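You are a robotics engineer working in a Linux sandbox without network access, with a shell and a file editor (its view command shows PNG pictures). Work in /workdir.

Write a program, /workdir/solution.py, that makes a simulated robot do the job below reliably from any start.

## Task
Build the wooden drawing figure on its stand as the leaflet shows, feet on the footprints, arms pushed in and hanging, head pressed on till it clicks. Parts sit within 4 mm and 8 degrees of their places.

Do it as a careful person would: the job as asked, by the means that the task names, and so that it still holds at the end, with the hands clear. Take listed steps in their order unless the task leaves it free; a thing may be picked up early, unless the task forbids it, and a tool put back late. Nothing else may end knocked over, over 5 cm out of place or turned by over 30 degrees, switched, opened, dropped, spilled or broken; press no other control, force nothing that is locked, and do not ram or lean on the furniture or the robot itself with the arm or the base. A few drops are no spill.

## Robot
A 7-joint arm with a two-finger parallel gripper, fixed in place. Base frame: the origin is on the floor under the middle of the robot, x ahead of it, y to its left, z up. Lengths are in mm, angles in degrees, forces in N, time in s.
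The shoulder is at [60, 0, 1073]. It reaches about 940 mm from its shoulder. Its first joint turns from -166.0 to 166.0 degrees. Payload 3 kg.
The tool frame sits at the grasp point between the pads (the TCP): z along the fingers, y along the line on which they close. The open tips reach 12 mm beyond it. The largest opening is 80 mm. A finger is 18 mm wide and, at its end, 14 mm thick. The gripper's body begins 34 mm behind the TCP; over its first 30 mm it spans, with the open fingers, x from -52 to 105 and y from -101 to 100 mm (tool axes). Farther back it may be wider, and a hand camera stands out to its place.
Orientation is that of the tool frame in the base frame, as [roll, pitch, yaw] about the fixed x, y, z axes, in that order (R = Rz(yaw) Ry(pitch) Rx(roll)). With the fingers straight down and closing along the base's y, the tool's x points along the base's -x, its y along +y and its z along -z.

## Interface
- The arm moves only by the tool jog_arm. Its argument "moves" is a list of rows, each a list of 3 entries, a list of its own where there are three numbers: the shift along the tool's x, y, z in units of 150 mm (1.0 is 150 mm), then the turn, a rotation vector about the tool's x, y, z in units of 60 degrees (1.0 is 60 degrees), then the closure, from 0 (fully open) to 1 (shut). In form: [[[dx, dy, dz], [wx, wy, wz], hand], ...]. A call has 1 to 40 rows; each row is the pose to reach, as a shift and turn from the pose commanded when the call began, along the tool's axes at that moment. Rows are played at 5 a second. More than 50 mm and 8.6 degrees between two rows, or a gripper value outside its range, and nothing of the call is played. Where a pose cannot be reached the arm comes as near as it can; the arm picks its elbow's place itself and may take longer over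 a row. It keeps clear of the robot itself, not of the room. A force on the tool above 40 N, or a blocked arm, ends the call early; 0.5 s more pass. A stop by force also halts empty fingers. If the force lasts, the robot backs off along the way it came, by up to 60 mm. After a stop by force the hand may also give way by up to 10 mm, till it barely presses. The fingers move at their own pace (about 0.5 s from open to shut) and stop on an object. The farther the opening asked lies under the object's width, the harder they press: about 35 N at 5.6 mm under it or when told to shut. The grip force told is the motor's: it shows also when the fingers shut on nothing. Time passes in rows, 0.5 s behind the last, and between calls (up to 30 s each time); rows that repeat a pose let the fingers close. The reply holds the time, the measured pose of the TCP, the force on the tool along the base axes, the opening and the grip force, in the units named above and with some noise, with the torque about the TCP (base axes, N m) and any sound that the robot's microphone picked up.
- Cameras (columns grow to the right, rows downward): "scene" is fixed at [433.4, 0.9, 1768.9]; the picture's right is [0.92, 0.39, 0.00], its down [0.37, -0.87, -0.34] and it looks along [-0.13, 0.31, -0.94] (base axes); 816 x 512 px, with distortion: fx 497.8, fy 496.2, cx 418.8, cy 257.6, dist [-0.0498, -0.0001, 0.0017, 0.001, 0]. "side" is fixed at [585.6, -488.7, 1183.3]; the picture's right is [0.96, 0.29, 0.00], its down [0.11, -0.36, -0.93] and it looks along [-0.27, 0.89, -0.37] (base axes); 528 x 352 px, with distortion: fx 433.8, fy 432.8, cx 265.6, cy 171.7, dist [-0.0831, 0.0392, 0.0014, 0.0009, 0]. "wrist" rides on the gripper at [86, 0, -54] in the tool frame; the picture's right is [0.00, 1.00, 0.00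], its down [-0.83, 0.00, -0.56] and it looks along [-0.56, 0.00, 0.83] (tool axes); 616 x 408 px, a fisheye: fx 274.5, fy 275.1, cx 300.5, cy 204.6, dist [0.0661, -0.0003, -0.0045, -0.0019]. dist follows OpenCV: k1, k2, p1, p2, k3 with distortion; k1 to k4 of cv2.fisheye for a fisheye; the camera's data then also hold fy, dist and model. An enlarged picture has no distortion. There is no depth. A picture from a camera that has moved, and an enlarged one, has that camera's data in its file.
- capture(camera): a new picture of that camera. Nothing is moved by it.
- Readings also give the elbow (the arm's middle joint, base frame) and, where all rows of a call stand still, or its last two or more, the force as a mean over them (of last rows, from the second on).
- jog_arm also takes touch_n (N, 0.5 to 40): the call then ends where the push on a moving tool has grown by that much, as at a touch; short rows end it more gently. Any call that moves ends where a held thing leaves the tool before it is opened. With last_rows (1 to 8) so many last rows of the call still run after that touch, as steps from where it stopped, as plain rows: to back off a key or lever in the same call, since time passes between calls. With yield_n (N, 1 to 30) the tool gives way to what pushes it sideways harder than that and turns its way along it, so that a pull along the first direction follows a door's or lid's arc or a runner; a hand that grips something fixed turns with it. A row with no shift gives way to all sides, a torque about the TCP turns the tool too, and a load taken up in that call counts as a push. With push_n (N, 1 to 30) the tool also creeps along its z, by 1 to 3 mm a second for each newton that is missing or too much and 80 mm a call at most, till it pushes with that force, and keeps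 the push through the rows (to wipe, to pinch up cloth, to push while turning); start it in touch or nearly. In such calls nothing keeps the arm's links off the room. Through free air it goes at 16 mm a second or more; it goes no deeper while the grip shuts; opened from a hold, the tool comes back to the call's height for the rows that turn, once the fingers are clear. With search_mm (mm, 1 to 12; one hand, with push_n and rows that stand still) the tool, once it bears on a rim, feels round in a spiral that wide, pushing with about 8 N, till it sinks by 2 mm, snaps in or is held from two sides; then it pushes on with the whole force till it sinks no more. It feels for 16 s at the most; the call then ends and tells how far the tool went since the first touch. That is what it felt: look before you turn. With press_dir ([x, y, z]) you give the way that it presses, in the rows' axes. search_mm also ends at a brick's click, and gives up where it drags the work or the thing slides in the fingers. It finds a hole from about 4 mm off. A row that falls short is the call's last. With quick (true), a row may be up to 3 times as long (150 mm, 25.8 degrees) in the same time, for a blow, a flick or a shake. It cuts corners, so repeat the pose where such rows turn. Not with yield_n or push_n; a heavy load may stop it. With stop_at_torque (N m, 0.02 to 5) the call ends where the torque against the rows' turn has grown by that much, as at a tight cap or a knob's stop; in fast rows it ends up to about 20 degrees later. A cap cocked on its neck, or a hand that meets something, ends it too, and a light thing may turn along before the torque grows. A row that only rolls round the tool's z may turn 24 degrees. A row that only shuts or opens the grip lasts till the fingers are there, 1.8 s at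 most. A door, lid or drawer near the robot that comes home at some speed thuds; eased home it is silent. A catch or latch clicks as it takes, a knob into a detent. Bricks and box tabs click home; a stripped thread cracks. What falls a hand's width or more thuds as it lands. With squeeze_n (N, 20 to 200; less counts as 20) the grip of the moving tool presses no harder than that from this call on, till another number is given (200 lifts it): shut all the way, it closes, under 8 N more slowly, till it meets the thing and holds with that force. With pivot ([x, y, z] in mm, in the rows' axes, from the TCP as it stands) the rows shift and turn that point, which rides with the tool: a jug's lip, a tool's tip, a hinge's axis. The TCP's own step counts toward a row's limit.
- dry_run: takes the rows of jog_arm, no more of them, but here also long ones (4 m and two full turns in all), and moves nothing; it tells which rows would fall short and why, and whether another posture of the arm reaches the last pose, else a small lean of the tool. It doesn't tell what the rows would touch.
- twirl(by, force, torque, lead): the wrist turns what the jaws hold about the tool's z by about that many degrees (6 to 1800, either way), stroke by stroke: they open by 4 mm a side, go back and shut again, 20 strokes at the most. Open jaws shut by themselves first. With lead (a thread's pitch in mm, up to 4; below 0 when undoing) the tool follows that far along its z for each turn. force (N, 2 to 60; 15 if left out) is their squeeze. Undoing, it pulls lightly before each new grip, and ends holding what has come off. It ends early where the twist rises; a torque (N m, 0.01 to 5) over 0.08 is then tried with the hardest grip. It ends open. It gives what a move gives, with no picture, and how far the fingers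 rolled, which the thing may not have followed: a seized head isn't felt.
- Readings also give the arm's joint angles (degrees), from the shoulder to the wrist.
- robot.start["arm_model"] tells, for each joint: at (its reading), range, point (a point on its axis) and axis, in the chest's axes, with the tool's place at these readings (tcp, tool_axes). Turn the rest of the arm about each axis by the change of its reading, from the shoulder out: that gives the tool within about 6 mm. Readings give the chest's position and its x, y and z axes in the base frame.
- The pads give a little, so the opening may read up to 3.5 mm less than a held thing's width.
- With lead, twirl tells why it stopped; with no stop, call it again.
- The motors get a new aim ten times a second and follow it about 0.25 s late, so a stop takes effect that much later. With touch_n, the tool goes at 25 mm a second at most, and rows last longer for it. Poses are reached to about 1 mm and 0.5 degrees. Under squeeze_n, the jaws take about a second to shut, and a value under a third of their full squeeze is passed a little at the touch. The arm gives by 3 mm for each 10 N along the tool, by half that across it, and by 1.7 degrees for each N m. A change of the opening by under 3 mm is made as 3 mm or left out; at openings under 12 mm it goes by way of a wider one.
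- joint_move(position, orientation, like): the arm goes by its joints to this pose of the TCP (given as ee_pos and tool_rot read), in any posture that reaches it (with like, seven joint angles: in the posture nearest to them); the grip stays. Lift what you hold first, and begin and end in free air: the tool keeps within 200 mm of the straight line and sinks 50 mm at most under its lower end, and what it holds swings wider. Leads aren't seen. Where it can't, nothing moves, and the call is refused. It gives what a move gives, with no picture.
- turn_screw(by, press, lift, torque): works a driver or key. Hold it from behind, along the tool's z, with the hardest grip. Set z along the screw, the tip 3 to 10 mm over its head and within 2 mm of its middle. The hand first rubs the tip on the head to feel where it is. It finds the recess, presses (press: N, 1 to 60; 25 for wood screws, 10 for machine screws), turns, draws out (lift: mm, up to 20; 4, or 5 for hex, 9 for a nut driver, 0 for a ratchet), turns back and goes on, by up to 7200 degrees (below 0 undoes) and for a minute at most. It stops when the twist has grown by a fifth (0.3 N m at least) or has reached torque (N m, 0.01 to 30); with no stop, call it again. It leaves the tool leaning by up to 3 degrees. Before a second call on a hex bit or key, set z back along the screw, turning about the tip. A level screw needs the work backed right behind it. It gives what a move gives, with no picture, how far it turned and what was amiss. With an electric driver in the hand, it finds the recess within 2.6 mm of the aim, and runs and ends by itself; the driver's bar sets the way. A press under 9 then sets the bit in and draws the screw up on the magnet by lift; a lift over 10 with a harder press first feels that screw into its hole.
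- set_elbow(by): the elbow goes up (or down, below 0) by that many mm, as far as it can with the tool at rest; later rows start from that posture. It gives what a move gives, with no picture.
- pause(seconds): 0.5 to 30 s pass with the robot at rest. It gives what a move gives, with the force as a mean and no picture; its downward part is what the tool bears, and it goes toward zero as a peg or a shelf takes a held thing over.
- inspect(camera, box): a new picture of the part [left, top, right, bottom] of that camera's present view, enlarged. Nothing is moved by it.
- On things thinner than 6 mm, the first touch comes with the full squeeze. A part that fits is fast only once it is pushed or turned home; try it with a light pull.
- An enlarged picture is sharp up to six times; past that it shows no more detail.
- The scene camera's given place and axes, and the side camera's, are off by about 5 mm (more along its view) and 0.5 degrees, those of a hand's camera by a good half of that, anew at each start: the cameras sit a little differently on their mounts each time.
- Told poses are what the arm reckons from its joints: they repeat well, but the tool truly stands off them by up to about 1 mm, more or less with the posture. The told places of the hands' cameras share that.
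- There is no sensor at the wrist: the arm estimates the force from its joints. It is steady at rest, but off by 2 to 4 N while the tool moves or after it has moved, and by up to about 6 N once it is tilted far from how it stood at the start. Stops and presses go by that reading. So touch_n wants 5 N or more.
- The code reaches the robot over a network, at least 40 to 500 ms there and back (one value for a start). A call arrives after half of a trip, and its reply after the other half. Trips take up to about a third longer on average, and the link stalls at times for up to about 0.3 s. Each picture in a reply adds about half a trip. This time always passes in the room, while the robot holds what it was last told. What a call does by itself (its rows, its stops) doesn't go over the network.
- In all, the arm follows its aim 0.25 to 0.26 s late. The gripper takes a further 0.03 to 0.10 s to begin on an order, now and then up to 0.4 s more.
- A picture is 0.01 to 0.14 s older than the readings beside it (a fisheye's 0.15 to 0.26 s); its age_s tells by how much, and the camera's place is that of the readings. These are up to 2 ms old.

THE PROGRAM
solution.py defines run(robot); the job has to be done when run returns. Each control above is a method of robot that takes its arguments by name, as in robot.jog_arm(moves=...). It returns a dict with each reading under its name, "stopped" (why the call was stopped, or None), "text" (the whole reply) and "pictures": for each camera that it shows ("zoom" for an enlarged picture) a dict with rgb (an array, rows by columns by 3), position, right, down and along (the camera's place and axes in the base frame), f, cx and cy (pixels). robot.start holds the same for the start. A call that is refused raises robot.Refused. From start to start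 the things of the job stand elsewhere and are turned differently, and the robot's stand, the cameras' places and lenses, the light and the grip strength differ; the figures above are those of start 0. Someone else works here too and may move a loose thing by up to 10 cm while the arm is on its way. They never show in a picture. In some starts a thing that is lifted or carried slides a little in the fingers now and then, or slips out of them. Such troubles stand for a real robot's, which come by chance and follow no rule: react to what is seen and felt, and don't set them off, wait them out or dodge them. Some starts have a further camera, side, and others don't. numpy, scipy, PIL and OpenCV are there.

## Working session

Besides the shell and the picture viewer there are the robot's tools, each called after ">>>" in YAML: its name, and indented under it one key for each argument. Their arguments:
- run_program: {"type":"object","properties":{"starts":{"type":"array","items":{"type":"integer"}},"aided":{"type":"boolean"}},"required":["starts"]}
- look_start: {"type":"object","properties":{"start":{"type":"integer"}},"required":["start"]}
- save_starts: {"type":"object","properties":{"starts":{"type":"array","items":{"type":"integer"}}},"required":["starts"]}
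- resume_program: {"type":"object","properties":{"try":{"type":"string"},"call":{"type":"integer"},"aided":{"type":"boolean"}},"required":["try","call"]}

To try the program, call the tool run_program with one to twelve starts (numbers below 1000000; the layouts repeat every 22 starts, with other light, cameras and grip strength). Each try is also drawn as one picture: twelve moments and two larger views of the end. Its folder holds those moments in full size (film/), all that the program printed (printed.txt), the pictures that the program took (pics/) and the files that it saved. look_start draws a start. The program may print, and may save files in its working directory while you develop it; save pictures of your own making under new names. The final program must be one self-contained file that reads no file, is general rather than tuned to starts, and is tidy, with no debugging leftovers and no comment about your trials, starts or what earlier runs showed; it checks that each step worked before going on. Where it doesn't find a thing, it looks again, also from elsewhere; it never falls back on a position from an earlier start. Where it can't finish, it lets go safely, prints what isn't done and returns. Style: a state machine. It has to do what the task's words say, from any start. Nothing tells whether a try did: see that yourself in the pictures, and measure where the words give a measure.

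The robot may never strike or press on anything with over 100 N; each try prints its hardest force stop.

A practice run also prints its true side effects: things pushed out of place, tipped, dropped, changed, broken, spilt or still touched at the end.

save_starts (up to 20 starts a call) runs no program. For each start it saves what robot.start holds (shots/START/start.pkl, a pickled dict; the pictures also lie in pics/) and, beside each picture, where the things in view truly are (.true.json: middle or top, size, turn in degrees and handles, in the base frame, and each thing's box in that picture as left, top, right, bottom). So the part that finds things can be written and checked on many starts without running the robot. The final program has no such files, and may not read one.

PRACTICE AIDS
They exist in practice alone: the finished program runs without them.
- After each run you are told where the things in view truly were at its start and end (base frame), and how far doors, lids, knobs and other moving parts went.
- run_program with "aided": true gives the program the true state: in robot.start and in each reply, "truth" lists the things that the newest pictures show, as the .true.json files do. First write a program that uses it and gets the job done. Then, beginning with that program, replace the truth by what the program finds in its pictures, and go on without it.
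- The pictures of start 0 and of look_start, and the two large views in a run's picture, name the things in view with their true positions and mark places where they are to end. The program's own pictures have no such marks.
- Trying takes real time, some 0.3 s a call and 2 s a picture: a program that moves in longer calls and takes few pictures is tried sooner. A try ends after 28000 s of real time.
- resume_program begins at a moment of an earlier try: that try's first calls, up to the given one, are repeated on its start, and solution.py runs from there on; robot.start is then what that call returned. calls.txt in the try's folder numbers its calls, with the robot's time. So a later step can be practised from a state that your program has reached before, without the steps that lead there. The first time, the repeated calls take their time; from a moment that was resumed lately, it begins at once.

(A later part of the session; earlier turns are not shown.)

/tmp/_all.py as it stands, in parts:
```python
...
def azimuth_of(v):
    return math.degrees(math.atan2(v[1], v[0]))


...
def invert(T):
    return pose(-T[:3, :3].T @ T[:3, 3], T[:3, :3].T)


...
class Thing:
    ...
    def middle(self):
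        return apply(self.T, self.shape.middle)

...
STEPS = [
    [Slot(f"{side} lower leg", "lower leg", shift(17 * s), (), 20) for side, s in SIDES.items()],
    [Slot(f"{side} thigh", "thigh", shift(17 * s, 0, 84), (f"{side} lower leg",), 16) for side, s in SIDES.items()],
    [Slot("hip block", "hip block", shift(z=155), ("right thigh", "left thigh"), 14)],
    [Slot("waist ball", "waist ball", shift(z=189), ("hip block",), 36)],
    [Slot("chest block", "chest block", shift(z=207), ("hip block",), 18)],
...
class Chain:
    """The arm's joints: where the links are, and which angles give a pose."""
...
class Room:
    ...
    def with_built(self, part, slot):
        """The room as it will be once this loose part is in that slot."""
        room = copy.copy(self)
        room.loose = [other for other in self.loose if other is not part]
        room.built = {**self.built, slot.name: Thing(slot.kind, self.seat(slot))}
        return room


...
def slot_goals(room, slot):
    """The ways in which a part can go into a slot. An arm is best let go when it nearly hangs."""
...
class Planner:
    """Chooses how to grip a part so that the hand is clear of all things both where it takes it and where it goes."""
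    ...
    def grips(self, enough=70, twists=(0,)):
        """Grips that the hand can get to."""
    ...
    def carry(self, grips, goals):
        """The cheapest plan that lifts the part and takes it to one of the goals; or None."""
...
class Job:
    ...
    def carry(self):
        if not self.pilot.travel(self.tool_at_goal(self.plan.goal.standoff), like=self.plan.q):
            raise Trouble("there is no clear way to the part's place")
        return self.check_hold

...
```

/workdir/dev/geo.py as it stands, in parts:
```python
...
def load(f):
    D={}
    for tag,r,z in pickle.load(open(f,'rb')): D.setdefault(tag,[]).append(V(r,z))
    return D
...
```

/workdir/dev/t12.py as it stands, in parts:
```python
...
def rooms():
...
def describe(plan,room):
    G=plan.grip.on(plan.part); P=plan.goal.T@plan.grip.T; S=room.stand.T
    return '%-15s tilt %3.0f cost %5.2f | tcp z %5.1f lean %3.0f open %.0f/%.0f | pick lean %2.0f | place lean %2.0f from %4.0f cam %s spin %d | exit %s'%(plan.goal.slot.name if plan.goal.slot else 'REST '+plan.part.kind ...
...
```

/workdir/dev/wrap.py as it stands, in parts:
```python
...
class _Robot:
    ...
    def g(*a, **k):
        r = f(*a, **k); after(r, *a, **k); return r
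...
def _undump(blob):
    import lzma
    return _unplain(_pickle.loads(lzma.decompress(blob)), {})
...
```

View /tmp/m.png

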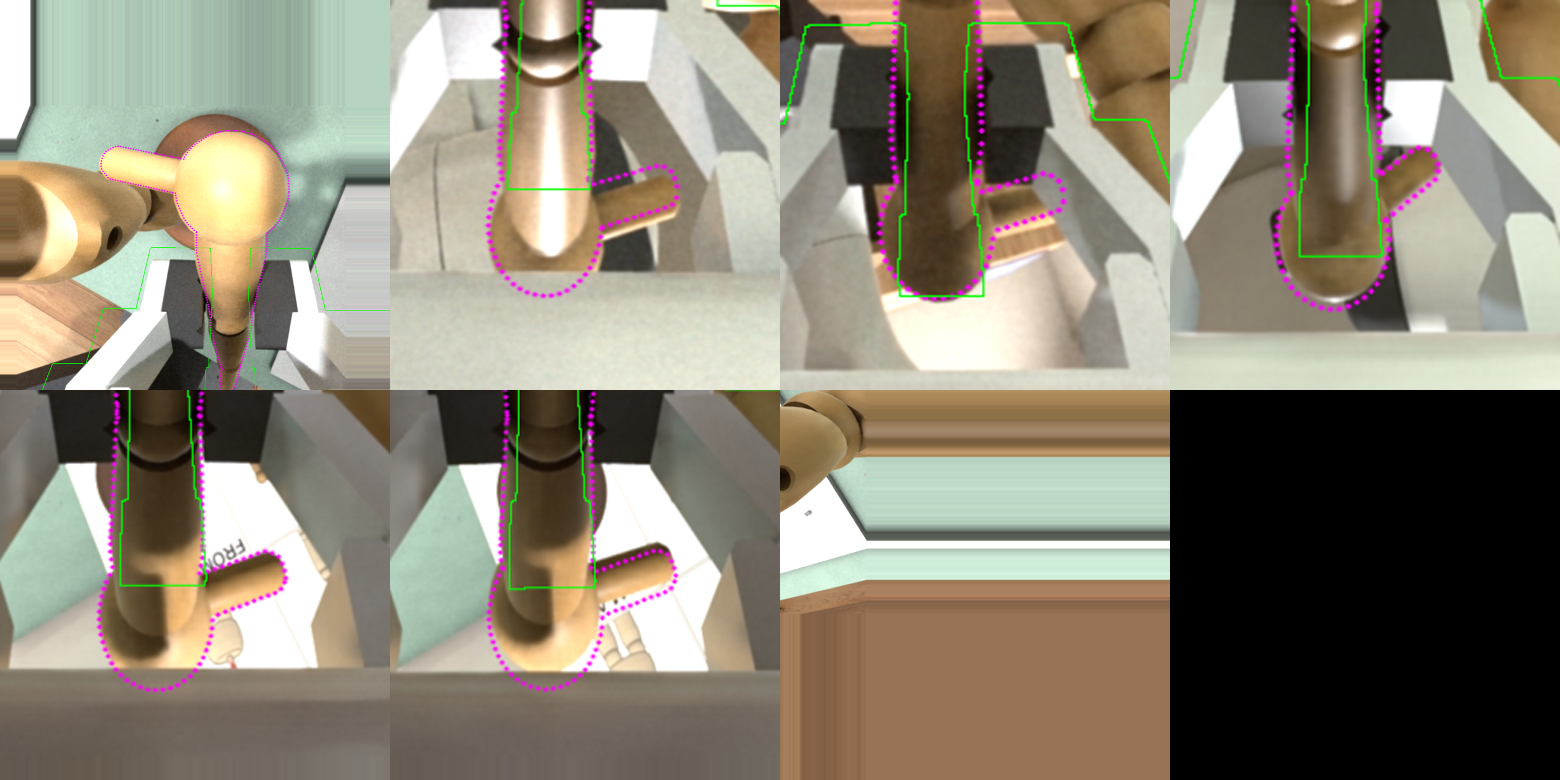

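```bash
cd /workdir/dev; cat t12.py; grep -h "PLAN.*arm" ../runs/030_start*/printed.txt; ls ../runs | tr '\n' ' '
```

```text
from t6 import *
import os
def rooms():
    if os.path.exists('/tmp/rooms2.pkl'): return pickle.load(open('/tmp/rooms2.pkl','rb'))
    out={}
    for d in RUNS:
        n,V,room=setup(d); room.boards.sort(key=lambda b:apply(invert(room.leaflet.T),b.T[:3,3])[0])
        for b in room.boards:
            if b.T[:3,0]@room.leaflet.T[:3,0]<0: b.T=b.T@turn(Z,180)
        for z in (1,0):
            views=[V[k] for k in V if k.startswith('zone%d'%z)]; b=room.boards[z]; room.hanger=find_hanger(views,b) or room.hanger
            room.loose+=find_parts(views,room,b.T[:3,3],290,KIT)[0]
        for p in room.loose:
            if angle_between(p.T[:3,2],Z)<(13 if p.kind=='waist ball' else 5): p.T=pose(np.r_[p.T[:2,3],room.ground(p.T[None,:3,3])],axes(Z,p.T[:3,0]))
            p.T=moved(p.T,-Z*np.min(p.corners[:,2]-room.ground(p.corners)))
        out[n]=room
    pickle.dump(out,open('/tmp/rooms2.pkl','wb')); return out
def describe(plan,room):
    G=plan.grip.on(plan.part); P=plan.goal.T@plan.grip.T; S=room.stand.T
    return '%-15s tilt %3.0f cost %5.2f | tcp z %5.1f lean %3.0f open %.0f/%.0f | pick lean %2.0f | place lean %2.0f from %4.0f cam %s spin %d | exit %s'%(plan.goal.slot.name if plan.goal.slot else 'REST '+plan.part.kind,angle_between(plan.part.T[:3,2],Z),plan.cost,plan.grip.T[2,3],angle_between(plan.grip.T[:3,2],-Z),plan.grip.width,plan.grip.opening,lean_of(G),lean_of(P),azimuth_of(-P[:3,2]@S[:3,:3]),'up' if P[2,0]>0.05 else 'down' if P[2,0]<-.05 else '-',plan.goal.spin,(np.round(plan.exit[-1]) if len(plan.exit) else '',plan.grip.twist,plan.grip.overhead))
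if __name__=='__main__':
  for n,room in rooms().items():
    if sys.argv[1:] and str(n) not in sys.argv[1:]: continue
    chain=Chain(pickle.load(open(f'../shots/{n}/start.pkl','rb'))); print('== start',n)
    for step in STEPS:
        while (slots:=[s for s in step if s.name not in room.built]):
            t=time.time(); plan=plan_step(room,chain,slots)
            if not plan:
                plan=plan_detour(room,chain,slots[0].kind); print('   NO PLAN',slots[0].name,plan and describe(plan,room))
                room=room.with_built([p for p in room.loose if p.kind==slots[0].kind][0],slots[0]); continue
            print('  ',describe(plan,room),'t %.1f'%(time.time()-t)); room=room.with_built(plan.part,plan.goal.slot)
    for name in ('left arm','right arm'):
        t=time.time(); ps=plan_touch_up(room,chain,SLOTS[name]); print('   trim',ps and describe(ps,room),'t %.1f'%(time.time()-t))
  PLAN left arm tilt 90 cost 3.18 | z -43.0 open 16/32 tw 0 | pick lean 10 | place lean 38 from -64 cam up spin -45 | exit [  0.   0. 170.]
  PLAN left arm tilt 7 cost 1.74 | z -40.5 open 16/32 tw 0 | pick lean 52 | place lean 50 from 7 cam down spin 0 | exit 
  PLAN right arm tilt 88 cost 1.29 | z -65.0 open 14/30 tw 0 | pick lean 8 | place lean 56 from 107 cam down spin -25 | exit [ 0.  0. 50.]
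  PLAN right arm tilt 4 cost 2.74 | z -52.2 open 14/30 tw 0 | pick lean 61 | place lean 60 from 166 cam up spin 0 | exit 
  PLAN right arm tilt 88 cost 6.89 | z -28.1 open 17/33 tw 0 | pick lean 18 | place lean 19 from 153 cam down spin -60 | exit [-28. -28.  60.]
  PLAN right arm tilt 5 cost 2.72 | z -52.2 open 14/30 tw 0 | pick lean 63 | place lean 60 from 174 cam up spin 0 | exit 
  PLAN right arm tilt 2 cost 2.58 | z -52.2 open 14/30 tw 0 | pick lean 62 | place lean 60 from 171 cam up spin 0 | exit 
  PLAN right arm tilt 3 cost 2.63 | z -52.2 open 14/30 tw 0 | pick lean 62 | place lean 60 from 164 cam up spin 0 | exit 
  PLAN left arm tilt 90 cost 3.30 | z -70.0 open 14/30 tw 0 over | pick lean 30 | place lean 46 from -83 cam up spin -75 | exit [ 0. 40. 80.]
  PLAN left arm tilt 90 cost 3.77 | z -70.2 open 14/30 tw 0 over | pick lean 30 | place lean 75 from -86 cam up spin -45 | exit 
  PLAN left arm tilt 90 cost 4.30 | z -70.2 open 14/30 tw 0 over | pick lean 30 | place lean 46 from -83 cam up spin -75 | exit 
  PLAN left arm tilt 90 cost 4.40 | z -70.2 open 14/30 tw 0 over | pick lean 30 | place lean 95 from -86 cam up spin -25 | exit 
  PLAN REST arm tilt 90 cost 3.11 | z -70.2 open 14/30 tw 0 over | pick lean 30 | place lean 30 from -0 cam up spin 0 | exit 
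  PLAN left arm tilt 89 cost 1.51 | z -43.0 open 16/32 tw 0 | pick lean 9 | place lean 37 from -69 cam down spin -45 | exit [  0.   0. 130.]
  PLAN left arm tilt 91 cost 3.43 | z -77.0 open 14/30 tw 0 | pick lean 9 | place lean 78 from -171 cam down spin -75 | exit [ 0.  0. 50.]
  PLAN left arm tilt 92 cost 4.16 | z -78.3 open 14/30 tw 0 | pick lean 8 | place lean 75 from -175 cam - spin -90 | exit 
  PLAN left arm tilt 92 cost 4.90 | z -77.0 open 14/30 tw 0 | pick lean 9 | place lean 78 from -170 cam down spin -75 | exit 
  PLAN REST arm tilt 92 cost 2.22 | z -78.1 open 14/30 tw 0 | pick lean 11 | place lean 11 from 57 cam up spin 0 | exit 
  PLAN left arm tilt 87 cost 5.08 | z -88.0 open 12/28 tw 0 | pick lean 3 | place lean 76 from 179 cam down spin -75 | exit [ 0.  0. 50.]
  PLAN right arm tilt 90 cost 21.42 | z -43.0 open 16/32 tw 0 | pick lean 10 | place lean 61 from 133 cam down spin -25 | exit [ 0.  0. 50.]
  PLAN right arm tilt 5 cost 2.09 | z -40.5 open 16/32 tw 0 | pick lean 50 | place lean 50 from 156 cam down spin 0 | exit 
  PLAN REST arm tilt 89 cost 4.71 | z -102.7 open 11/33 tw 15 | pick lean 21 | place lean 21 from 54 cam down spin 0 | exit [-40.   0. 170.]
  PLAN left arm tilt 88 cost 1.94 | z -65.0 open 14/30 tw 0 | pick lean 8 | place lean 38 from -62 cam down spin -45 | exit [ 0.  0. 50.]
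  PLAN left arm tilt 88 cost 2.48 | z -65.0 open 14/30 tw 0 | pick lean 8 | place lean 20 from 29 cam up spin -90 | exit 
  PLAN left arm tilt 88 cost 2.96 | z -65.5 open 14/30 tw 0 | pick lean 7 | place lean 39 from -63 cam down spin -45 | exit 
  PLAN left arm tilt 88 cost 3.49 | z -65.5 open 14/30 tw 0 | pick lean 7 | place lean 20 from 26 cam up spin -90 | exit 
  PLAN REST arm tilt 88 cost 2.39 | z -66.4 open 14/30 tw 0 | pick lean 5 | place lean 5 from 79 cam up spin 0 | exit 
  PLAN left arm tilt 88 cost 2.79 | z -44.0 open 16/32 tw 0 | pick lean 2 | place lean 19 from -0 cam - spin -90 | exit [ 0.  0. 50.]
  PLAN left arm tilt 5 cost 2.03 | z -40.5 open 16/32 tw 0 | pick lean 54 | place lean 50 from 13 cam down spin 0 | exit 
003_start0 004_start0 005_start0 006_start13 006_start5 007_start13 008_start13 009_start0 010_start0 011_start0 012_start0 013_start0 014_start0 015_start0 016_start4 016_start7 017_start1 017_start10 017_start12 017_start15 017_start8 017_start9 018_start10 018_start12 019_start0 020_start0 021_start0 022_start0 023_start0 024_start0 024_start1 024_start4 025_start0 026_start0 027_start0 028_start0 029_start1 029_start4 030_start0 030_start1 030_start2 
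```

```bash
cd /workdir; sed -n '/^\[5[89][0-9]|/,$p' runs/030_start1/printed.txt | grep -v "built \(left\|right\) \(lower\|thigh\)\|built waist\|built head\|built hip" | cut -c1-230 | head -150
```

```text
[586|805s|761] choose
  PLAN right arm tilt 88 cost 6.89 | z -28.1 open 17/33 tw 0 | pick lean 18 | place lean 19 from 153 cam down spin -60 | exit [-28. -28.  60.]
[586|805s|766] approach
    loose arm         n1 sup 0.97/133 d [-0.  -0.8 -0. ] [-0.  -0.  -0.1]
    loose arm         n2 sup 0.95/357 d [-0.2 -0.1 -0.2] [-0.5  0.2 -0.2]
[594|821s|774] take
[601|832s|779] carry
[605|840s|786] check_hold
    held  arm         sup 0.92/142 d [-0.7  0.7  0.2] [-0.3  1.1  0.2] gap 15.0
[608|843s|789] align
    sights h 70 [([0, 0, 0], 1.0)]
    built chest block     n1 sup 0.98/185 vs drawn [ 0.1  0.5 -0.5] [ 0.   0.  -0.6]
    sights h 28 [([2, 3, 30], 0.88), ([6, 10, -28], 0.34)]
    held  arm         sup 0.82/142 d [-0.  -0.5 -0.3] [-0.3  0.2 -0.1] gap 15.0
    built chest block     n3 sup 0.88/451 vs drawn [ 0.2  0.4 -0.5] [-0.   0.1 -0.6]
[623|857s|804] push_in
    hover err [-0.09, -0.17, -0.94] hop [0. 0. 0.]
    leanfit 0.93/116    lean -0.3 F [-1.8, -1.5, 1.4]
    leanfit 0.71/121    lean 4.8 F [-1.0, 0.4, 0.6]
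    hover err [0.24, 0.46, -0.2] hop [0.9 1.7 0.4]
    leanfit 0.93/117    lean -0.4 F [-2.2, 0.5, 0.9]
    leanfit 0.55/121    lean 6.0 F [-1.8, 0.0, 0.4]
    hover err [0.32, 0.6, 0.62] hop [-0.9 -1.7 -0.4]
    leanfit 0.92/118    lean 0.1 F [-1.2, 0.4, 0.3]
    leanfit 0.88/100    lean -0.8 F [-3.0, 0.4, 1.1]
    leanfit 0.96/91    lean 0.8 F [-1.4, -0.4, 0.9]
[654|891s|869] release
[657|896s|874] check
    built chest block     n6 sup 0.87/262 vs drawn [0.1 0.9 0. ] [-0.1  0.1 -3.2]
    built right arm       n6 sup 0.83/539 vs drawn [-2.3  3.2 -1.7] [-4.8 -2.5 -0.8]
[675|919s|895] choose
  PLAN right arm tilt 5 cost 2.72 | z -52.2 open 14/30 tw 0 | pick lean 63 | place lean 60 from 174 cam up spin 0 | exit 
[675|919s|904] approach
    built right arm       n2 sup 0.94/94 vs drawn [-2.8  2.9 -1.2] [-5.3 -2.7 -0.8]
[685|942s|918] take
[689|948s|923] set_right
[692|952s|933] release
[695|957s|937] check
    built chest block     n6 sup 0.94/265 vs drawn [-0.2  0.4 -0.3] [-0.1  0.  -4.3]
    built right arm       n6 sup 0.84/484 vs drawn [ 0.8  3.6 -1.4] [-0.7 -1.9 -0.6]
[710|974s|952] choose
  PLAN right arm tilt 2 cost 2.58 | z -52.2 open 14/30 tw 0 | pick lean 62 | place lean 60 from 171 cam up spin 0 | exit 
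[710|974s|961] approach
    built right arm       n2 sup 0.98/42 vs drawn [ 0.4  3.  -1.6] [-0.6 -2.  -0.6]
[720|997s|972] take
[724|1004s|976] set_right
[727|1007s|983] release
[730|1012s|986] check
    built chest block     n6 sup 0.96/267 vs drawn [-0.3 -0.2  0.1] [-0.1  0.  -4.3]
    built right arm       n6 sup 0.86/499 vs drawn [-0.4  2.9 -1.1] [-1.7 -1.9 -0.6]
[745|1029s|1001] choose
  PLAN right arm tilt 3 cost 2.63 | z -52.2 open 14/30 tw 0 | pick lean 62 | place lean 60 from 164 cam up spin 0 | exit 
[745|1029s|1011] approach
    built right arm       n2 sup 0.97/92 vs drawn [-0.9  2.9 -0.8] [-1.8 -1.7 -0.5]
[755|1053s|1025] take
[759|1060s|1030] set_right
[762|1064s|1039] release
[765|1068s|1042] check
    built chest block     n6 sup 0.96/270 vs drawn [-0.2 -0.1 -0.1] [-0.2  0.  -4.6]
    built right arm       n6 sup 0.84/479 vs drawn [ 0.6  3.2 -1.2] [-1.  -1.8 -0.5]
[780|1086s|1058] choose
  PLAN left arm tilt 90 cost 3.30 | z -70.0 open 14/30 tw 0 over | pick lean 30 | place lean 46 from -83 cam up spin -75 | exit [ 0. 40. 80.]
[780|1086s|1059] approach
    loose arm         n1 sup 0.94/137 d [-1.2 -0.6 -0. ] [ 0.1 -0.   0.1]
    loose arm         n2 sup 0.94/375 d [ 0.  -0.3 -1.4] [-0.2  0.1  0. ]
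[789|1099s|1068] take
[796|1110s|1074] carry
      REFUSED joint_move it found no way there; nothing moved {'position': array([ 632.,  526., 1031.]), 'orientation': array([-177.,    2., -100.]), 'like': array([ 46.,  46.,  -6.,  57.,   3.,  74., -38.])} from [ 45.  64.  -6. 
      REFUSED joint_move it found no way there; nothing moved {'position': array([ 632.,  531., 1023.]), 'orientation': array([-178.,    2.,  -97.]), 'like': array([ 46.,  48.,  -6.,  55.,   4.,  75., -42.])} from [ 45.  64.  -6. 
  TROUBLE carry: there is no clear way to the part's place
[799|1112s|1077] recover
[800|1114s|1079] replan
  PLAN left arm tilt 90 cost 3.77 | z -70.2 open 14/30 tw 0 over | pick lean 30 | place lean 75 from -86 cam up spin -45 | exit 
[800|1114s|1079] carry
      REFUSED joint_move it found no way there; nothing moved {'position': array([ 608.,  525., 1013.]), 'orientation': array([170.,   6., -90.]), 'like': array([ 44.,  47.,  -6.,  55.,  15.,  81., -54.])} from [ 45.  64.  -6.  27
  TROUBLE carry: there is no clear way to the part's place
[801|1114s|1080] recover
[802|1117s|1081] replan
  PLAN left arm tilt 90 cost 4.30 | z -70.2 open 14/30 tw 0 over | pick lean 30 | place lean 46 from -83 cam up spin -75 | exit 
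[802|1117s|1081] carry
      REFUSED joint_move it found no way there; nothing moved {'position': array([ 631.,  531., 1023.]), 'orientation': array([-178.,    2.,  -98.]), 'like': array([ 46.,  47.,  -6.,  55.,   5.,  75., -41.])} from [ 45.  64.  -6. 
      REFUSED joint_move it found no way there; nothing moved {'position': array([ 631.,  531., 1023.]), 'orientation': array([-178.,    2.,  -98.]), 'like': array([ 46.,  47.,  -6.,  55.,   5.,  75., -41.])} from [ 45.  64.  -6. 
  TROUBLE carry: there is no clear way to the part's place
[804|1117s|1082] recover
[805|1119s|1083] replan
  PLAN left arm tilt 90 cost 4.40 | z -70.2 open 14/30 tw 0 over | pick lean 30 | place lean 95 from -86 cam up spin -25 | exit 
[805|1119s|1083] carry
  TROUBLE carry: there is no clear way to the part's place
[805|1119s|1084] recover
[806|1122s|1085] replan
  PLAN REST arm tilt 90 cost 3.11 | z -70.2 open 14/30 tw 0 over | pick lean 30 | place lean 30 from -0 cam up spin 0 | exit 
[806|1122s|1086] carry
[810|1129s|1093] check_hold
    held  arm         sup 0.93/165 d [-0.8  0.  -0.3] [-0.6  1.8 -0.1] gap 12.6
[813|1132s|1096] set_down
[815|1137s|1100] release
[818|1142s|1102] choose
[818|1142s|1102] survey
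    parts [('arm', [619, 215, 755], 89)] strays 0
[842|1173s|1122] choose
  PLAN left arm tilt 89 cost 1.51 | z -43.0 open 16/32 tw 0 | pick lean 9 | place lean 37 from -69 cam down spin -45 | exit [  0.   0. 130.]
[842|1173s|1123] approach
    loose arm         n1 sup 0.92/128 d [-0.4 -0.4 -0. ] [-0.1  0.1  0.1]
    loose arm         n2 sup 0.89/358 d [-0.5 -0.7  0.3] [-0.1  0.4 -0.2]
[849|1184s|1129] take
[854|1193s|1134] carry
  TROUBLE carry: the part slipped out of the fingers
[855|1195s|1136] recover
      heard thud call 856
[856|1196s|1137] choose
[856|1196s|1137] survey
    parts [('arm', [494, 378, 760], 91)] strays 0
[883|1233s|1161] choose
  PLAN left arm tilt 91 cost 3.43 | z -77.0 open 14/30 tw 0 | pick lean 9 | place lean 78 from -171 cam down spin -75 | exit [ 0.  0. 50.]
[883|1233s|1162] approach
    loose arm         n1 sup 0.81/100 d [-0.9 -0.2 -0. ] [0.  0.  0.1]
    loose arm         n2 sup 0.63/338 d [ 0.1 -0.4 -0.1] [-0.1 -0.4 -0.1]
[890|1246s|1169] take
[895|1254s|1173] carry
[902|1269s|1186] check_hold
    held  arm         sup 0.48/128 d [-0.7  1.3  0.8] [ 0.2 -0.2  0.9] gap 12.6
[905|1272s|1189] align
    sights h 70 []
    sights h 28 [([3, 4, 45], 0.21)]
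    held  arm         sup 0.51/128 d [-0.3 -0.2  0.1] [ 0.1 -0.1 -0.1] gap 12.6
    built chest block     n1 sup 0.00/0 vs drawn [-0.2 -0.1 -0.1] [-0.2  0.  -4.6]
  TROUBLE align: the chest block is not where it was
[912|1278s|1195] recover
[915|1282s|1198] find_figure
[928|1303s|1222] replan
  PLAN left arm tilt 92 cost 4.16 | z -78.3 open 14/30 tw 0 | pick lean 8 | place lean 75 from -175 cam - spin -90 | exit 
[928|1303s|1222] carry
[931|1310s|1229] check_hold
    held  arm         sup 0.41/134 d [1.4 0.2 0.6] [ 0.2  0.5 -0.2] gap 12.2
[934|1312s|1233] align
    sights h 70 []
    sights h 28 []
  TROUBLE align: the part's seat cannot be seen
[936|1315s|1236] recover
[939|1319s|1240] find_figure
[951|1338s|1263] replan
  PLAN left arm tilt 92 cost 4.90 | z -77.0 open 14/30 tw 0 | pick lean 9 | place lean 78 from -170 cam down spin -75 | exit 
[951|1338s|1263] carry
[955|1346s|1271] check_hold
    held  arm         sup 0.51/117 d [-0.5  0.4 -3.4] [ -0.1 -19.7   0.2] gap 12.2
[957|1348s|1273] replan
  PLAN REST arm tilt 92 cost 2.22 | z -78.1 open 14/30 tw 0 | pick lean 11 | place lean 11 from 57 cam up spin 0 | exit 
[957|1348s|1273] carry
[960|1355s|1283] check_hold
    held  arm         sup 0.47/105 d [ 4.6 -0.9 -0.8] [ 0.   2.8 -0.8] gap 12.2
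```

```bash
cd /workdir/dev; cat > t13.py <<'EOF'
from t12 import *
def arm_rooms():
    R={}
    for n,room in rooms().items():
        for step in STEPS[:-1]:
            for s in step:
                ps=[p for p in room.loose if p.kind==s.kind]
                if ps: room=room.with_built(ps[0],s)
        room.shunned=[]; R[str(n)]=(room,Chain(pickle.load(open(f'../shots/{n}/start.pkl','rb'))))
    for n in (0,1,2):
        fs=sorted(glob.glob(f'../runs/030_start{n}/s*_choose.xz'))
        for f in fs:
            d=_undump(open(f,'rb').read())
            if 'head' in d['room'].built and d['clicked']: break
        R['r%d'%n]=(d['room'],Chain(pickle.load(open(f'../shots/{n}/start.pkl','rb'))))
    return R
if __name__=='__main__':
  for n,(room,chain) in arm_rooms().items():
    print('==',n,'stand',room.stand.T[:2,3].round(),'front az %.0f'%azimuth_of(-room.stand.T[:3,1]),'hanger',room.hanger and room.hanger.T[:2,3].round())
    for part in [p for p in room.loose if p.kind=='arm']:
        pl=Planner(room,chain,part); t=time.time(); grips=pl.grips()
        print('  arm',part.middle.round(),'up',part.T[2,:3].round(2),'grips',len(grips),'camside',sum(invert(g.T)[0,3]>15 for g in grips))
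        for slot in STEPS[-1]:
            for side in (1,-1):
                gs=[g for g in grips if invert(g.T)[0,3]*side>15]
                p=pl.carry(gs,slot_goals(room,slot))
                if side==1 or p: print('     ',side,p and describe(p,room)[:135])
EOF
time python t13.py 2>&1 | cut -c1-150
```

```text
Traceback (most recent call last):
  File "/workdir/dev/t13.py", line 18, in <module>
    for n,(room,chain) in arm_rooms().items():
                          ~~~~~~~~~^^
  File "/workdir/dev/t13.py", line 13, in arm_rooms
    d=_undump(open(f,'rb').read())
      ^^^^^^^
NameError: name '_undump' is not defined
real	0m1.139s
user	0m1.553s
sys	0m0.412s
```

```bash
cd /workdir/dev; sed -i "s/d=_undump(open(f,'rb').read())/d=state(f.split('\/')[-2],int(f.split('\/')[-1][1:5]),'choose')/" t13.py; head -5 t6.py; time python t13.py 2>&1 | cut -c1-150
```

```text
from t4 import *
R=pickle.load(open('/tmp/rooms.pkl','rb'))
KIT=["lower leg"]*2+["thigh"]*2+["hip block","waist ball","chest block","head"]+["arm"]*2
def setup(d):
    n=int(d.split('start')[1]); r=R[n]; V=loadrun(d,r['mount']); room=Room(); room.table_height=r['h']
== 1 stand [393. 490.] front az -118 hanger [675. 356.]
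  arm [686. 293. 757.] up [-0.38  0.92  0.04] grips 16 camside 4
      1 right arm       tilt  87 cost  3.53 | tcp z -28.1 lean  70 open 17/33 | pick lean 17 | place lean 22 from  159 cam up spin -60 | exit (
      -1 right arm       tilt  87 cost  2.55 | tcp z -38.9 lean  50 open 16/32 | pick lean 37 | place lean 28 from  128 cam down spin -25 | exit
      1 None
      -1 left arm        tilt  87 cost  2.54 | tcp z -38.9 lean  50 open 16/32 | pick lean 37 | place lean 28 from  -52 cam down spin -25 | exit
  arm [710. 410. 757.] up [-0.39  0.92  0.04] grips 8 camside 8
      1 right arm       tilt  88 cost  4.17 | tcp z -101.4 lean 100 open 11/27 | pick lean 12 | place lean 25 from  156 cam up spin -90 | exit 
      1 left arm        tilt  88 cost  3.21 | tcp z -90.7 lean 110 open 12/28 | pick lean 22 | place lean 55 from  -63 cam up spin -60 | exit (
== 4 stand [644. -40.] front az -177 hanger [ 700. -304.]
  arm [ 543. -294.  758.] up [-0.35  0.93  0.03] grips 149 camside 66
      1 right arm       tilt  88 cost  1.79 | tcp z -43.0 lean  80 open 16/32 | pick lean  8 | place lean 39 from  123 cam up spin -45 | exit (
      -1 right arm       tilt  88 cost  1.46 | tcp z -51.0 lean  60 open 14/30 | pick lean 28 | place lean 37 from  120 cam down spin -25 | exit
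      1 left arm        tilt  88 cost  1.81 | tcp z -44.0 lean  90 open 16/32 | pick lean  2 | place lean 49 from  -62 cam up spin -45 | exit (
      -1 left arm        tilt  88 cost  1.50 | tcp z -54.0 lean  80 open 14/30 | pick lean  8 | place lean 48 from  -62 cam down spin -35 | exit
  arm [ 636. -393.  761.] up [-0.31  0.95 -0.02] grips 70 camside 35
      1 right arm       tilt  91 cost  2.00 | tcp z -53.1 lean  70 open 14/30 | pick lean 21 | place lean 38 from  119 cam up spin -35 | exit (
      -1 right arm       tilt  91 cost  1.50 | tcp z -53.1 lean  70 open 14/30 | pick lean 21 | place lean 38 from  119 cam down spin -35 | exit
      1 left arm        tilt  91 cost  2.01 | tcp z -43.0 lean  80 open 16/32 | pick lean 11 | place lean 47 from  -65 cam up spin -35 | exit (
      -1 left arm        tilt  91 cost  1.54 | tcp z -53.1 lean  70 open 14/30 | pick lean 21 | place lean 47 from  -66 cam down spin -25 | exit
== 7 stand [278. 390.] front az -129 hanger [553. 283.]
  arm [571. 201. 759.] up [-0.31  0.95  0.05] grips 80 camside 38
      1 right arm       tilt  87 cost  1.91 | tcp z -67.0 lean 100 open 14/30 | pick lean 13 | place lean 57 from  111 cam up spin -45 | exit (
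      -1 right arm       tilt  87 cost  1.85 | tcp z -67.0 lean 100 open 14/30 | pick lean 13 | place lean 57 from  111 cam down spin -45 | exit
      1 left arm        tilt  87 cost  2.68 | tcp z -67.0 lean 100 open 14/30 | pick lean 13 | place lean 21 from  -30 cam up spin -90 | exit (
      -1 left arm        tilt  87 cost  2.58 | tcp z -67.0 lean 100 open 14/30 | pick lean 13 | place lean 21 from  -30 cam down spin -90 | exit
  arm [640. 145. 766.] up [0.97 0.22 0.06] grips 114 camside 50
      1 right arm       tilt  87 cost  4.72 | tcp z -91.5 lean 130 open 12/28 | pick lean 43 | place lean 80 from   41 cam up spin -90 | exit (
      -1 right arm       tilt  87 cost  4.20 | tcp z -89.9 lean 110 open 12/28 | pick lean 23 | place lean 90 from   23 cam down spin -60 | exit
      1 None
      -1 left arm        tilt  87 cost  3.54 | tcp z -77.0 lean 100 open 14/30 | pick lean 13 | place lean 81 from -167 cam down spin -75 | exit
== 8 stand [706.  92.] front az 177 hanger [ 780. -162.]
  arm [683. -87. 757.] up [-0.34  0.94  0.02] grips 78 camside 15
      1 None
      -1 right arm       tilt  89 cost  2.02 | tcp z -65.0 lean  80 open 14/30 | pick lean  9 | place lean 20 from  168 cam down spin -75 | exit
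      1 left arm        tilt  89 cost  2.39 | tcp z -77.0 lean 100 open 14/30 | pick lean 11 | place lean 58 from  -67 cam up spin -45 | exit (
      -1 left arm        tilt  89 cost  1.59 | tcp z -65.0 lean  80 open 14/30 | pick lean  9 | place lean 39 from  -58 cam down spin -45 | exit
  arm [ 630. -277.  758.] up [-0.24  0.97  0.02] grips 150 camside 67
      1 right arm       tilt  89 cost  2.27 | tcp z -65.0 lean  80 open 14/30 | pick lean  9 | place lean 14 from  161 cam up spin -75 | exit (
      -1 right arm       tilt  89 cost  1.91 | tcp z -52.3 lean  70 open 14/30 | pick lean 19 | place lean 16 from  144 cam down spin -60 | exit
      1 left arm        tilt  89 cost  1.82 | tcp z -44.0 lean  90 open 16/32 | pick lean  1 | place lean 47 from  -71 cam up spin -45 | exit (
      -1 left arm        tilt  89 cost  1.49 | tcp z -43.0 lean  80 open 16/32 | pick lean  9 | place lean 37 from  -67 cam down spin -45 | exit
== 9 stand [406. 470.] front az -135 hanger [627. 326.]
  arm [616. 258. 758.] up [-0.21  0.98  0.01] grips 30 camside 8
      1 right arm       tilt  89 cost  2.56 | tcp z -41.3 lean  70 open 16/32 | pick lean 19 | place lean 27 from  116 cam up spin -45 | exit (
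      -1 right arm       tilt  89 cost  1.99 | tcp z -40.0 lean  60 open 16/32 | pick lean 29 | place lean 26 from  114 cam down spin -35 | exit
      1 left arm        tilt  89 cost  2.93 | tcp z -41.3 lean  70 open 16/32 | pick lean 19 | place lean 36 from  -70 cam up spin -35 | exit (
      -1 left arm        tilt  89 cost  2.00 | tcp z -40.0 lean  60 open 16/32 | pick lean 29 | place lean 26 from  -66 cam down spin -35 | exit
  arm [671. 320. 758.] up [-0.25  0.97  0.03] grips 4 camside 4
      1 None
      1 None
== 10 stand [307. 438.] front az -153 hanger [512. 327.]
  arm [426. 240. 757.] up [-0.22  0.98  0.02] grips 70 camside 35
      1 right arm       tilt  89 cost  1.95 | tcp z -76.0 lean  90 open 14/30 | pick lean  1 | place lean 32 from  114 cam up spin -60 | exit (
      -1 right arm       tilt  89 cost  1.92 | tcp z -76.0 lean  90 open 14/30 | pick lean  1 | place lean 32 from  114 cam down spin -60 | exit
      1 left arm        tilt  89 cost  2.35 | tcp z -56.0 lean 100 open 14/30 | pick lean 11 | place lean 56 from  -75 cam up spin -45 | exit (
      -1 left arm        tilt  89 cost  2.50 | tcp z -76.0 lean  90 open 14/30 | pick lean  1 | place lean 12 from   -0 cam - spin -90 | exit (a
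  arm [343. 216. 756.] up [-0.21  0.98  0.03] grips 60 camside 9
      1 right arm       tilt  88 cost  2.84 | tcp z -41.3 lean  70 open 16/32 | pick lean 18 | place lean 36 from  110 cam up spin -35 | exit (
      -1 right arm       tilt  88 cost  1.40 | tcp z -52.3 lean  70 open 14/30 | pick lean 18 | place lean 46 from  106 cam down spin -25 | exit
      1 left arm        tilt  88 cost  3.08 | tcp z -41.3 lean  70 open 16/32 | pick lean 18 | place lean 27 from  -64 cam up spin -45 | exit (
      -1 left arm        tilt  88 cost  1.77 | tcp z -63.3 lean  70 open 14/30 | pick lean 18 | place lean 36 from  -70 cam down spin -35 | exit
== 12 stand [463. 386.] front az -137 hanger [706. 257.]
  arm [609. 250. 758.] up [-0.31  0.95 -0.01] grips 92 camside 58
      1 right arm       tilt  90 cost  2.35 | tcp z -77.0 lean 100 open 14/30 | pick lean 10 | place lean 31 from  126 cam up spin -75 | exit (
      -1 right arm       tilt  90 cost  2.68 | tcp z -77.9 lean 110 open 14/30 | pick lean 20 | place lean 27 from  130 cam down spin -90 | exit
      1 left arm        tilt  90 cost  2.32 | tcp z -77.0 lean 100 open 14/30 | pick lean 10 | place lean 44 from  -64 cam up spin -60 | exit (
      -1 left arm        tilt  90 cost  2.57 | tcp z -77.9 lean 110 open 14/30 | pick lean 20 | place lean 39 from  -63 cam down spin -75 | exit
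  arm [808. 238. 753.] up [-0.56 -0.83  0.02] grips 0 camside 0
      1 None
      1 None
== 15 stand [355. 457.] front az -154 hanger [626. 328.]
  arm [541. 285. 761.] up [-0.2   0.98 -0.03] grips 95 camside 81
      1 right arm       tilt  91 cost  2.10 | tcp z -67.0 lean 100 open 14/30 | pick lean  9 | place lean 27 from  115 cam up spin -75 | exit (
      -1 right arm       tilt  91 cost  2.72 | tcp z -77.9 lean 110 open 14/30 | pick lean 19 | place lean 23 from  118 cam down spin -90 | exit
      1 left arm        tilt  91 cost  2.12 | tcp z -67.0 lean 100 open 14/30 | pick lean  9 | place lean 41 from  -73 cam up spin -60 | exit (
      -1 left arm        tilt  91 cost  2.69 | tcp z -77.9 lean 110 open 14/30 | pick lean 19 | place lean 37 from  -72 cam down spin -75 | exit
  arm [643. 159. 755.] up [-0.25  0.96 -0.09] grips 145 camside 61
      1 right arm       tilt  95 cost  1.81 | tcp z -55.0 lean  90 open 14/30 | pick lean  5 | place lean 33 from  117 cam up spin -60 | exit (
      -1 right arm       tilt  95 cost  1.34 | tcp z -53.1 lean  70 open 14/30 | pick lean 25 | place lean 37 from  113 cam down spin -35 | exit
      1 left arm        tilt  95 cost  1.89 | tcp z -43.0 lean  80 open 16/32 | pick lean 15 | place lean 37 from  -66 cam up spin -45 | exit (
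      -1 left arm        tilt  95 cost  1.45 | tcp z -41.2 lean  60 open 16/32 | pick lean 35 | place lean 27 from  -61 cam down spin -35 | exit
== r0 stand [385. 360.] front az -122 hanger [604. 254.]
  arm [525. 243. 757.] up [-0.27  0.96 -0.  ] grips 32 camside 32
      1 right arm       tilt  90 cost  1.71 | tcp z -54.0 lean  80 open 14/30 | pick lean 10 | place lean 56 from  109 cam up spin -25 | exit (
      1 left arm        tilt  90 cost  1.88 | tcp z -43.0 lean  80 open 16/32 | pick lean 10 | place lean 38 from  -64 cam up spin -45 | exit (
  arm [495. 140. 756.] up [-0.25  0.97  0.03] grips 90 camside 13
      1 right arm       tilt  88 cost  1.71 | tcp z -65.0 lean  80 open 14/30 | pick lean  8 | place lean 56 from  107 cam up spin -25 | exit (
      -1 right arm       tilt  88 cost  1.29 | tcp z -65.0 lean  80 open 14/30 | pick lean  8 | place lean 56 from  107 cam down spin -25 | exit
      1 left arm        tilt  88 cost  1.95 | tcp z -65.0 lean  80 open 14/30 | pick lean  8 | place lean 47 from  -70 cam up spin -35 | exit (
      -1 left arm        tilt  88 cost  1.51 | tcp z -54.0 lean  80 open 14/30 | pick lean  8 | place lean 47 from  -70 cam down spin -35 | exit
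== r1 stand [394. 489.] front az -118 hanger [676. 355.]
  arm [687. 292. 755.] up [-0.32  0.95  0.03] grips 12 camside 4
      1 right arm       tilt  88 cost  3.81 | tcp z -28.1 lean  70 open 17/33 | pick lean 18 | place lean 19 from  153 cam up spin -60 | exit (
      -1 right arm       tilt  88 cost  3.61 | tcp z -28.1 lean  70 open 17/33 | pick lean 18 | place lean 19 from  153 cam down spin -60 | exit
      1 None
      -1 left arm        tilt  88 cost  3.65 | tcp z -26.0 lean  60 open 17/33 | pick lean 28 | place lean 21 from  -40 cam down spin -45 | exit
  arm [712. 409. 757.] up [-0.17  0.99 -0.  ] grips 16 camside 14
      1 right arm       tilt  90 cost  4.56 | tcp z -101.4 lean 100 open 11/27 | pick lean 10 | place lean 14 from  133 cam up spin -90 | exit 
      1 left arm        tilt  90 cost  3.28 | tcp z -70.0 lean 120 open 14/30 | pick lean 30 | place lean 46 from  -79 cam up spin -75 | exit (
      -1 left arm        tilt  90 cost  4.37 | tcp z -102.7 lean 110 open 11/27 | pick lean 20 | place lean 36 from  -75 cam down spin -75 | exi
== r2 stand [481. 146.] front az 158 hanger [570. -93.]
  arm [ 453. -233.  753.] up [-0.6  0.8  0. ] grips 137 camside 67
      1 right arm       tilt  90 cost  1.75 | tcp z -43.0 lean  80 open 16/32 | pick lean 10 | place lean 61 from  133 cam up spin -25 | exit (
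      -1 right arm       tilt  90 cost  1.42 | tcp z -43.0 lean  80 open 16/32 | pick lean 10 | place lean 61 from  133 cam down spin -25 | exit
      1 left arm        tilt  90 cost  3.11 | tcp z -54.0 lean  80 open 14/30 | pick lean 10 | place lean 38 from   17 cam down spin -90 | exit
      -1 left arm        tilt  90 cost  2.71 | tcp z -41.3 lean  70 open 16/32 | pick lean 20 | place lean 35 from   14 cam - spin -75 | exit (a
  arm [ 539. -120.  756.] up [-0.28  0.96  0.01] grips 0 camside 0
      1 None
      1 None
real	1m0.513s
user	1m0.381s
sys	0m0.339s
```

```bash
cd /workdir; grep -n "REFUSED" runs/030_start[02]/printed.txt | cut -c1-330; grep -n "REFUSED" runs/030_start1/printed.txt | head -2 | cut -c1-330; grep -n "CAMERA_PLACE\|would_see\|\.camera\b" src/*.py dev/*.py | cut -c1-140 | grep -v "^dev/[a-z][0-9]"; python - <<'EOF'
import pickle,numpy as np
for n in (0,1,5,9):
    s=pickle.load(open(f'/workdir/shots/{n}/start.pkl','rb')); w=s['pictures']['wrist']
    from scipy.spatial.transform import Rotation as R
    T=R.from_euler('xyz',s['tool_rot'],degrees=True).as_matrix()
    print(n,(np.array(w['position'])-s['ee_pos'])@T,np.array(w['along'])@T,np.array(w['right'])@T, s['arm_model']['range'])
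EOF
```

```text
runs/030_start2/printed.txt:353:      REFUSED joint_move it found no way there; nothing moved {'position': array([ 497.,   97., 1236.]), 'orientation': array([105.,  -0.,  89.]), 'like': array([   1.,  -41.,    3.,  148., -118.,    5., -148.])} from [  16.  -45.   -7.  142.  -86.   34. -107.]
runs/030_start2/printed.txt:354:      REFUSED joint_move it found no way there; nothing moved {'position': array([ 498.,   96., 1234.]), 'orientation': array([105.,  -0.,  89.]), 'like': array([   0.,  -40.,    4.,  148., -118.,    4., -148.])} from [  16.  -45.   -7.  142.  -86.   34. -107.]
runs/030_start2/printed.txt:392:      REFUSED joint_move it found no way there; nothing moved {'position': array([ 359.,  -25., 1125.]), 'orientation': array([176.,   7., 140.]), 'like': array([-37., -60.,  25., 156.,  24.,  75.,  12.])} from [-19. -44.  16. 149.  10.  69.  47.]
328:      REFUSED joint_move it found no way there; nothing moved {'position': array([ 632.,  526., 1031.]), 'orientation': array([-177.,    2., -100.]), 'like': array([ 46.,  46.,  -6.,  57.,   3.,  74., -38.])} from [ 45.  64.  -6.  27. -24.  94. -82.]
329:      REFUSED joint_move it found no way there; nothing moved {'position': array([ 632.,  531., 1023.]), 'orientation': array([-178.,    2.,  -97.]), 'like': array([ 46.,  48.,  -6.,  55.,   4.,  75., -42.])} from [ 45.  64.  -6.  27. -24.  94. -82.]
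src/a_head.py:280:CAMERA_PLACE = (86, 0, -54)
src/f_hand.py:25:        self.camera = pose(CAMERA_PLACE, (invert(self.at) @ camera_pose(self.lens))[:3, :3])
src/f_hand.py:26:        self.camera_offset = self.lens["position"] - apply(self.at, CAMERA_PLACE)
src/f_hand.py:79:        return pose(place, axes(along, heading(azimuth - 90))) @ invert(self.camera)
src/f_hand.py:81:    def would_see(self, tools, points):
src/f_hand.py:83:        local = apply(np.array([invert(tool @ self.camera) for tool in tools]), points)
src/f_hand.py:88:            cone = apply(invert(self.camera), block)
src/f_hand.py:98:        local = apply(invert(self.at @ self.camera), points)
src/h_job.py:272:        merit, chosen = self.hand.would_see(spots, target), []
src/h_job.py:321:        across = axes(goal.out, (hand.at @ hand.camera - goal.T)[:3, 3])
dev/wrap.py:62:_patch(Job, 'sights', lambda r, s, target, h, c: print('    sights h %.0f' % h, [((p - r[0])[:3, 3].round().astype(int).tolis
0 [ 85.6         -1.10313245 -55.50200986] [-0.5624     -0.00134321  0.82689892] [-9.00000000e-04  9.99999873e-01  9.45329584e-04] [[-164.0, 164.0], [-99.0, 99.0], [-164.0, 164.0], [6.0, 174.0], [-164.0, 164.0], [-33.0, 179.0], [-209.0, 119.0]]
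1 [ 87.09667684   1.10403086 -55.8       ] [-0.56231019  0.00193718  0.8269    ] [-3.90670301e-04  1.00000473e+00 -2.50000000e-03] [[-164.0, 164.0], [-99.0, 99.0], [-164.0, 164.0], [6.0, 174.0], [-164.0, 164.0], [-33.0, 179.0], [-209.0, 119.0]]
5 [ 87.2  -0.6 -55.9] [-5.622e-01 -4.000e-04  8.270e-01] [8.0e-04 1.0e+00 1.2e-03] [[-164.0, 164.0], [-99.0, 99.0], [-164.0, 164.0], [6.0, 174.0], [-164.0, 164.0], [-33.0, 179.0], [-209.0, 119.0]]
9 [ 85.9   0.9 -55.6] [-0.5628  0.0011  0.8266] [ 1.4e-03  1.0e+00 -4.0e-04] [[-164.0, 164.0], [-99.0, 99.0], [-164.0, 164.0], [6.0, 174.0], [-164.0, 164.0], [-33.0, 179.0], [-209.0, 119.0]]
```

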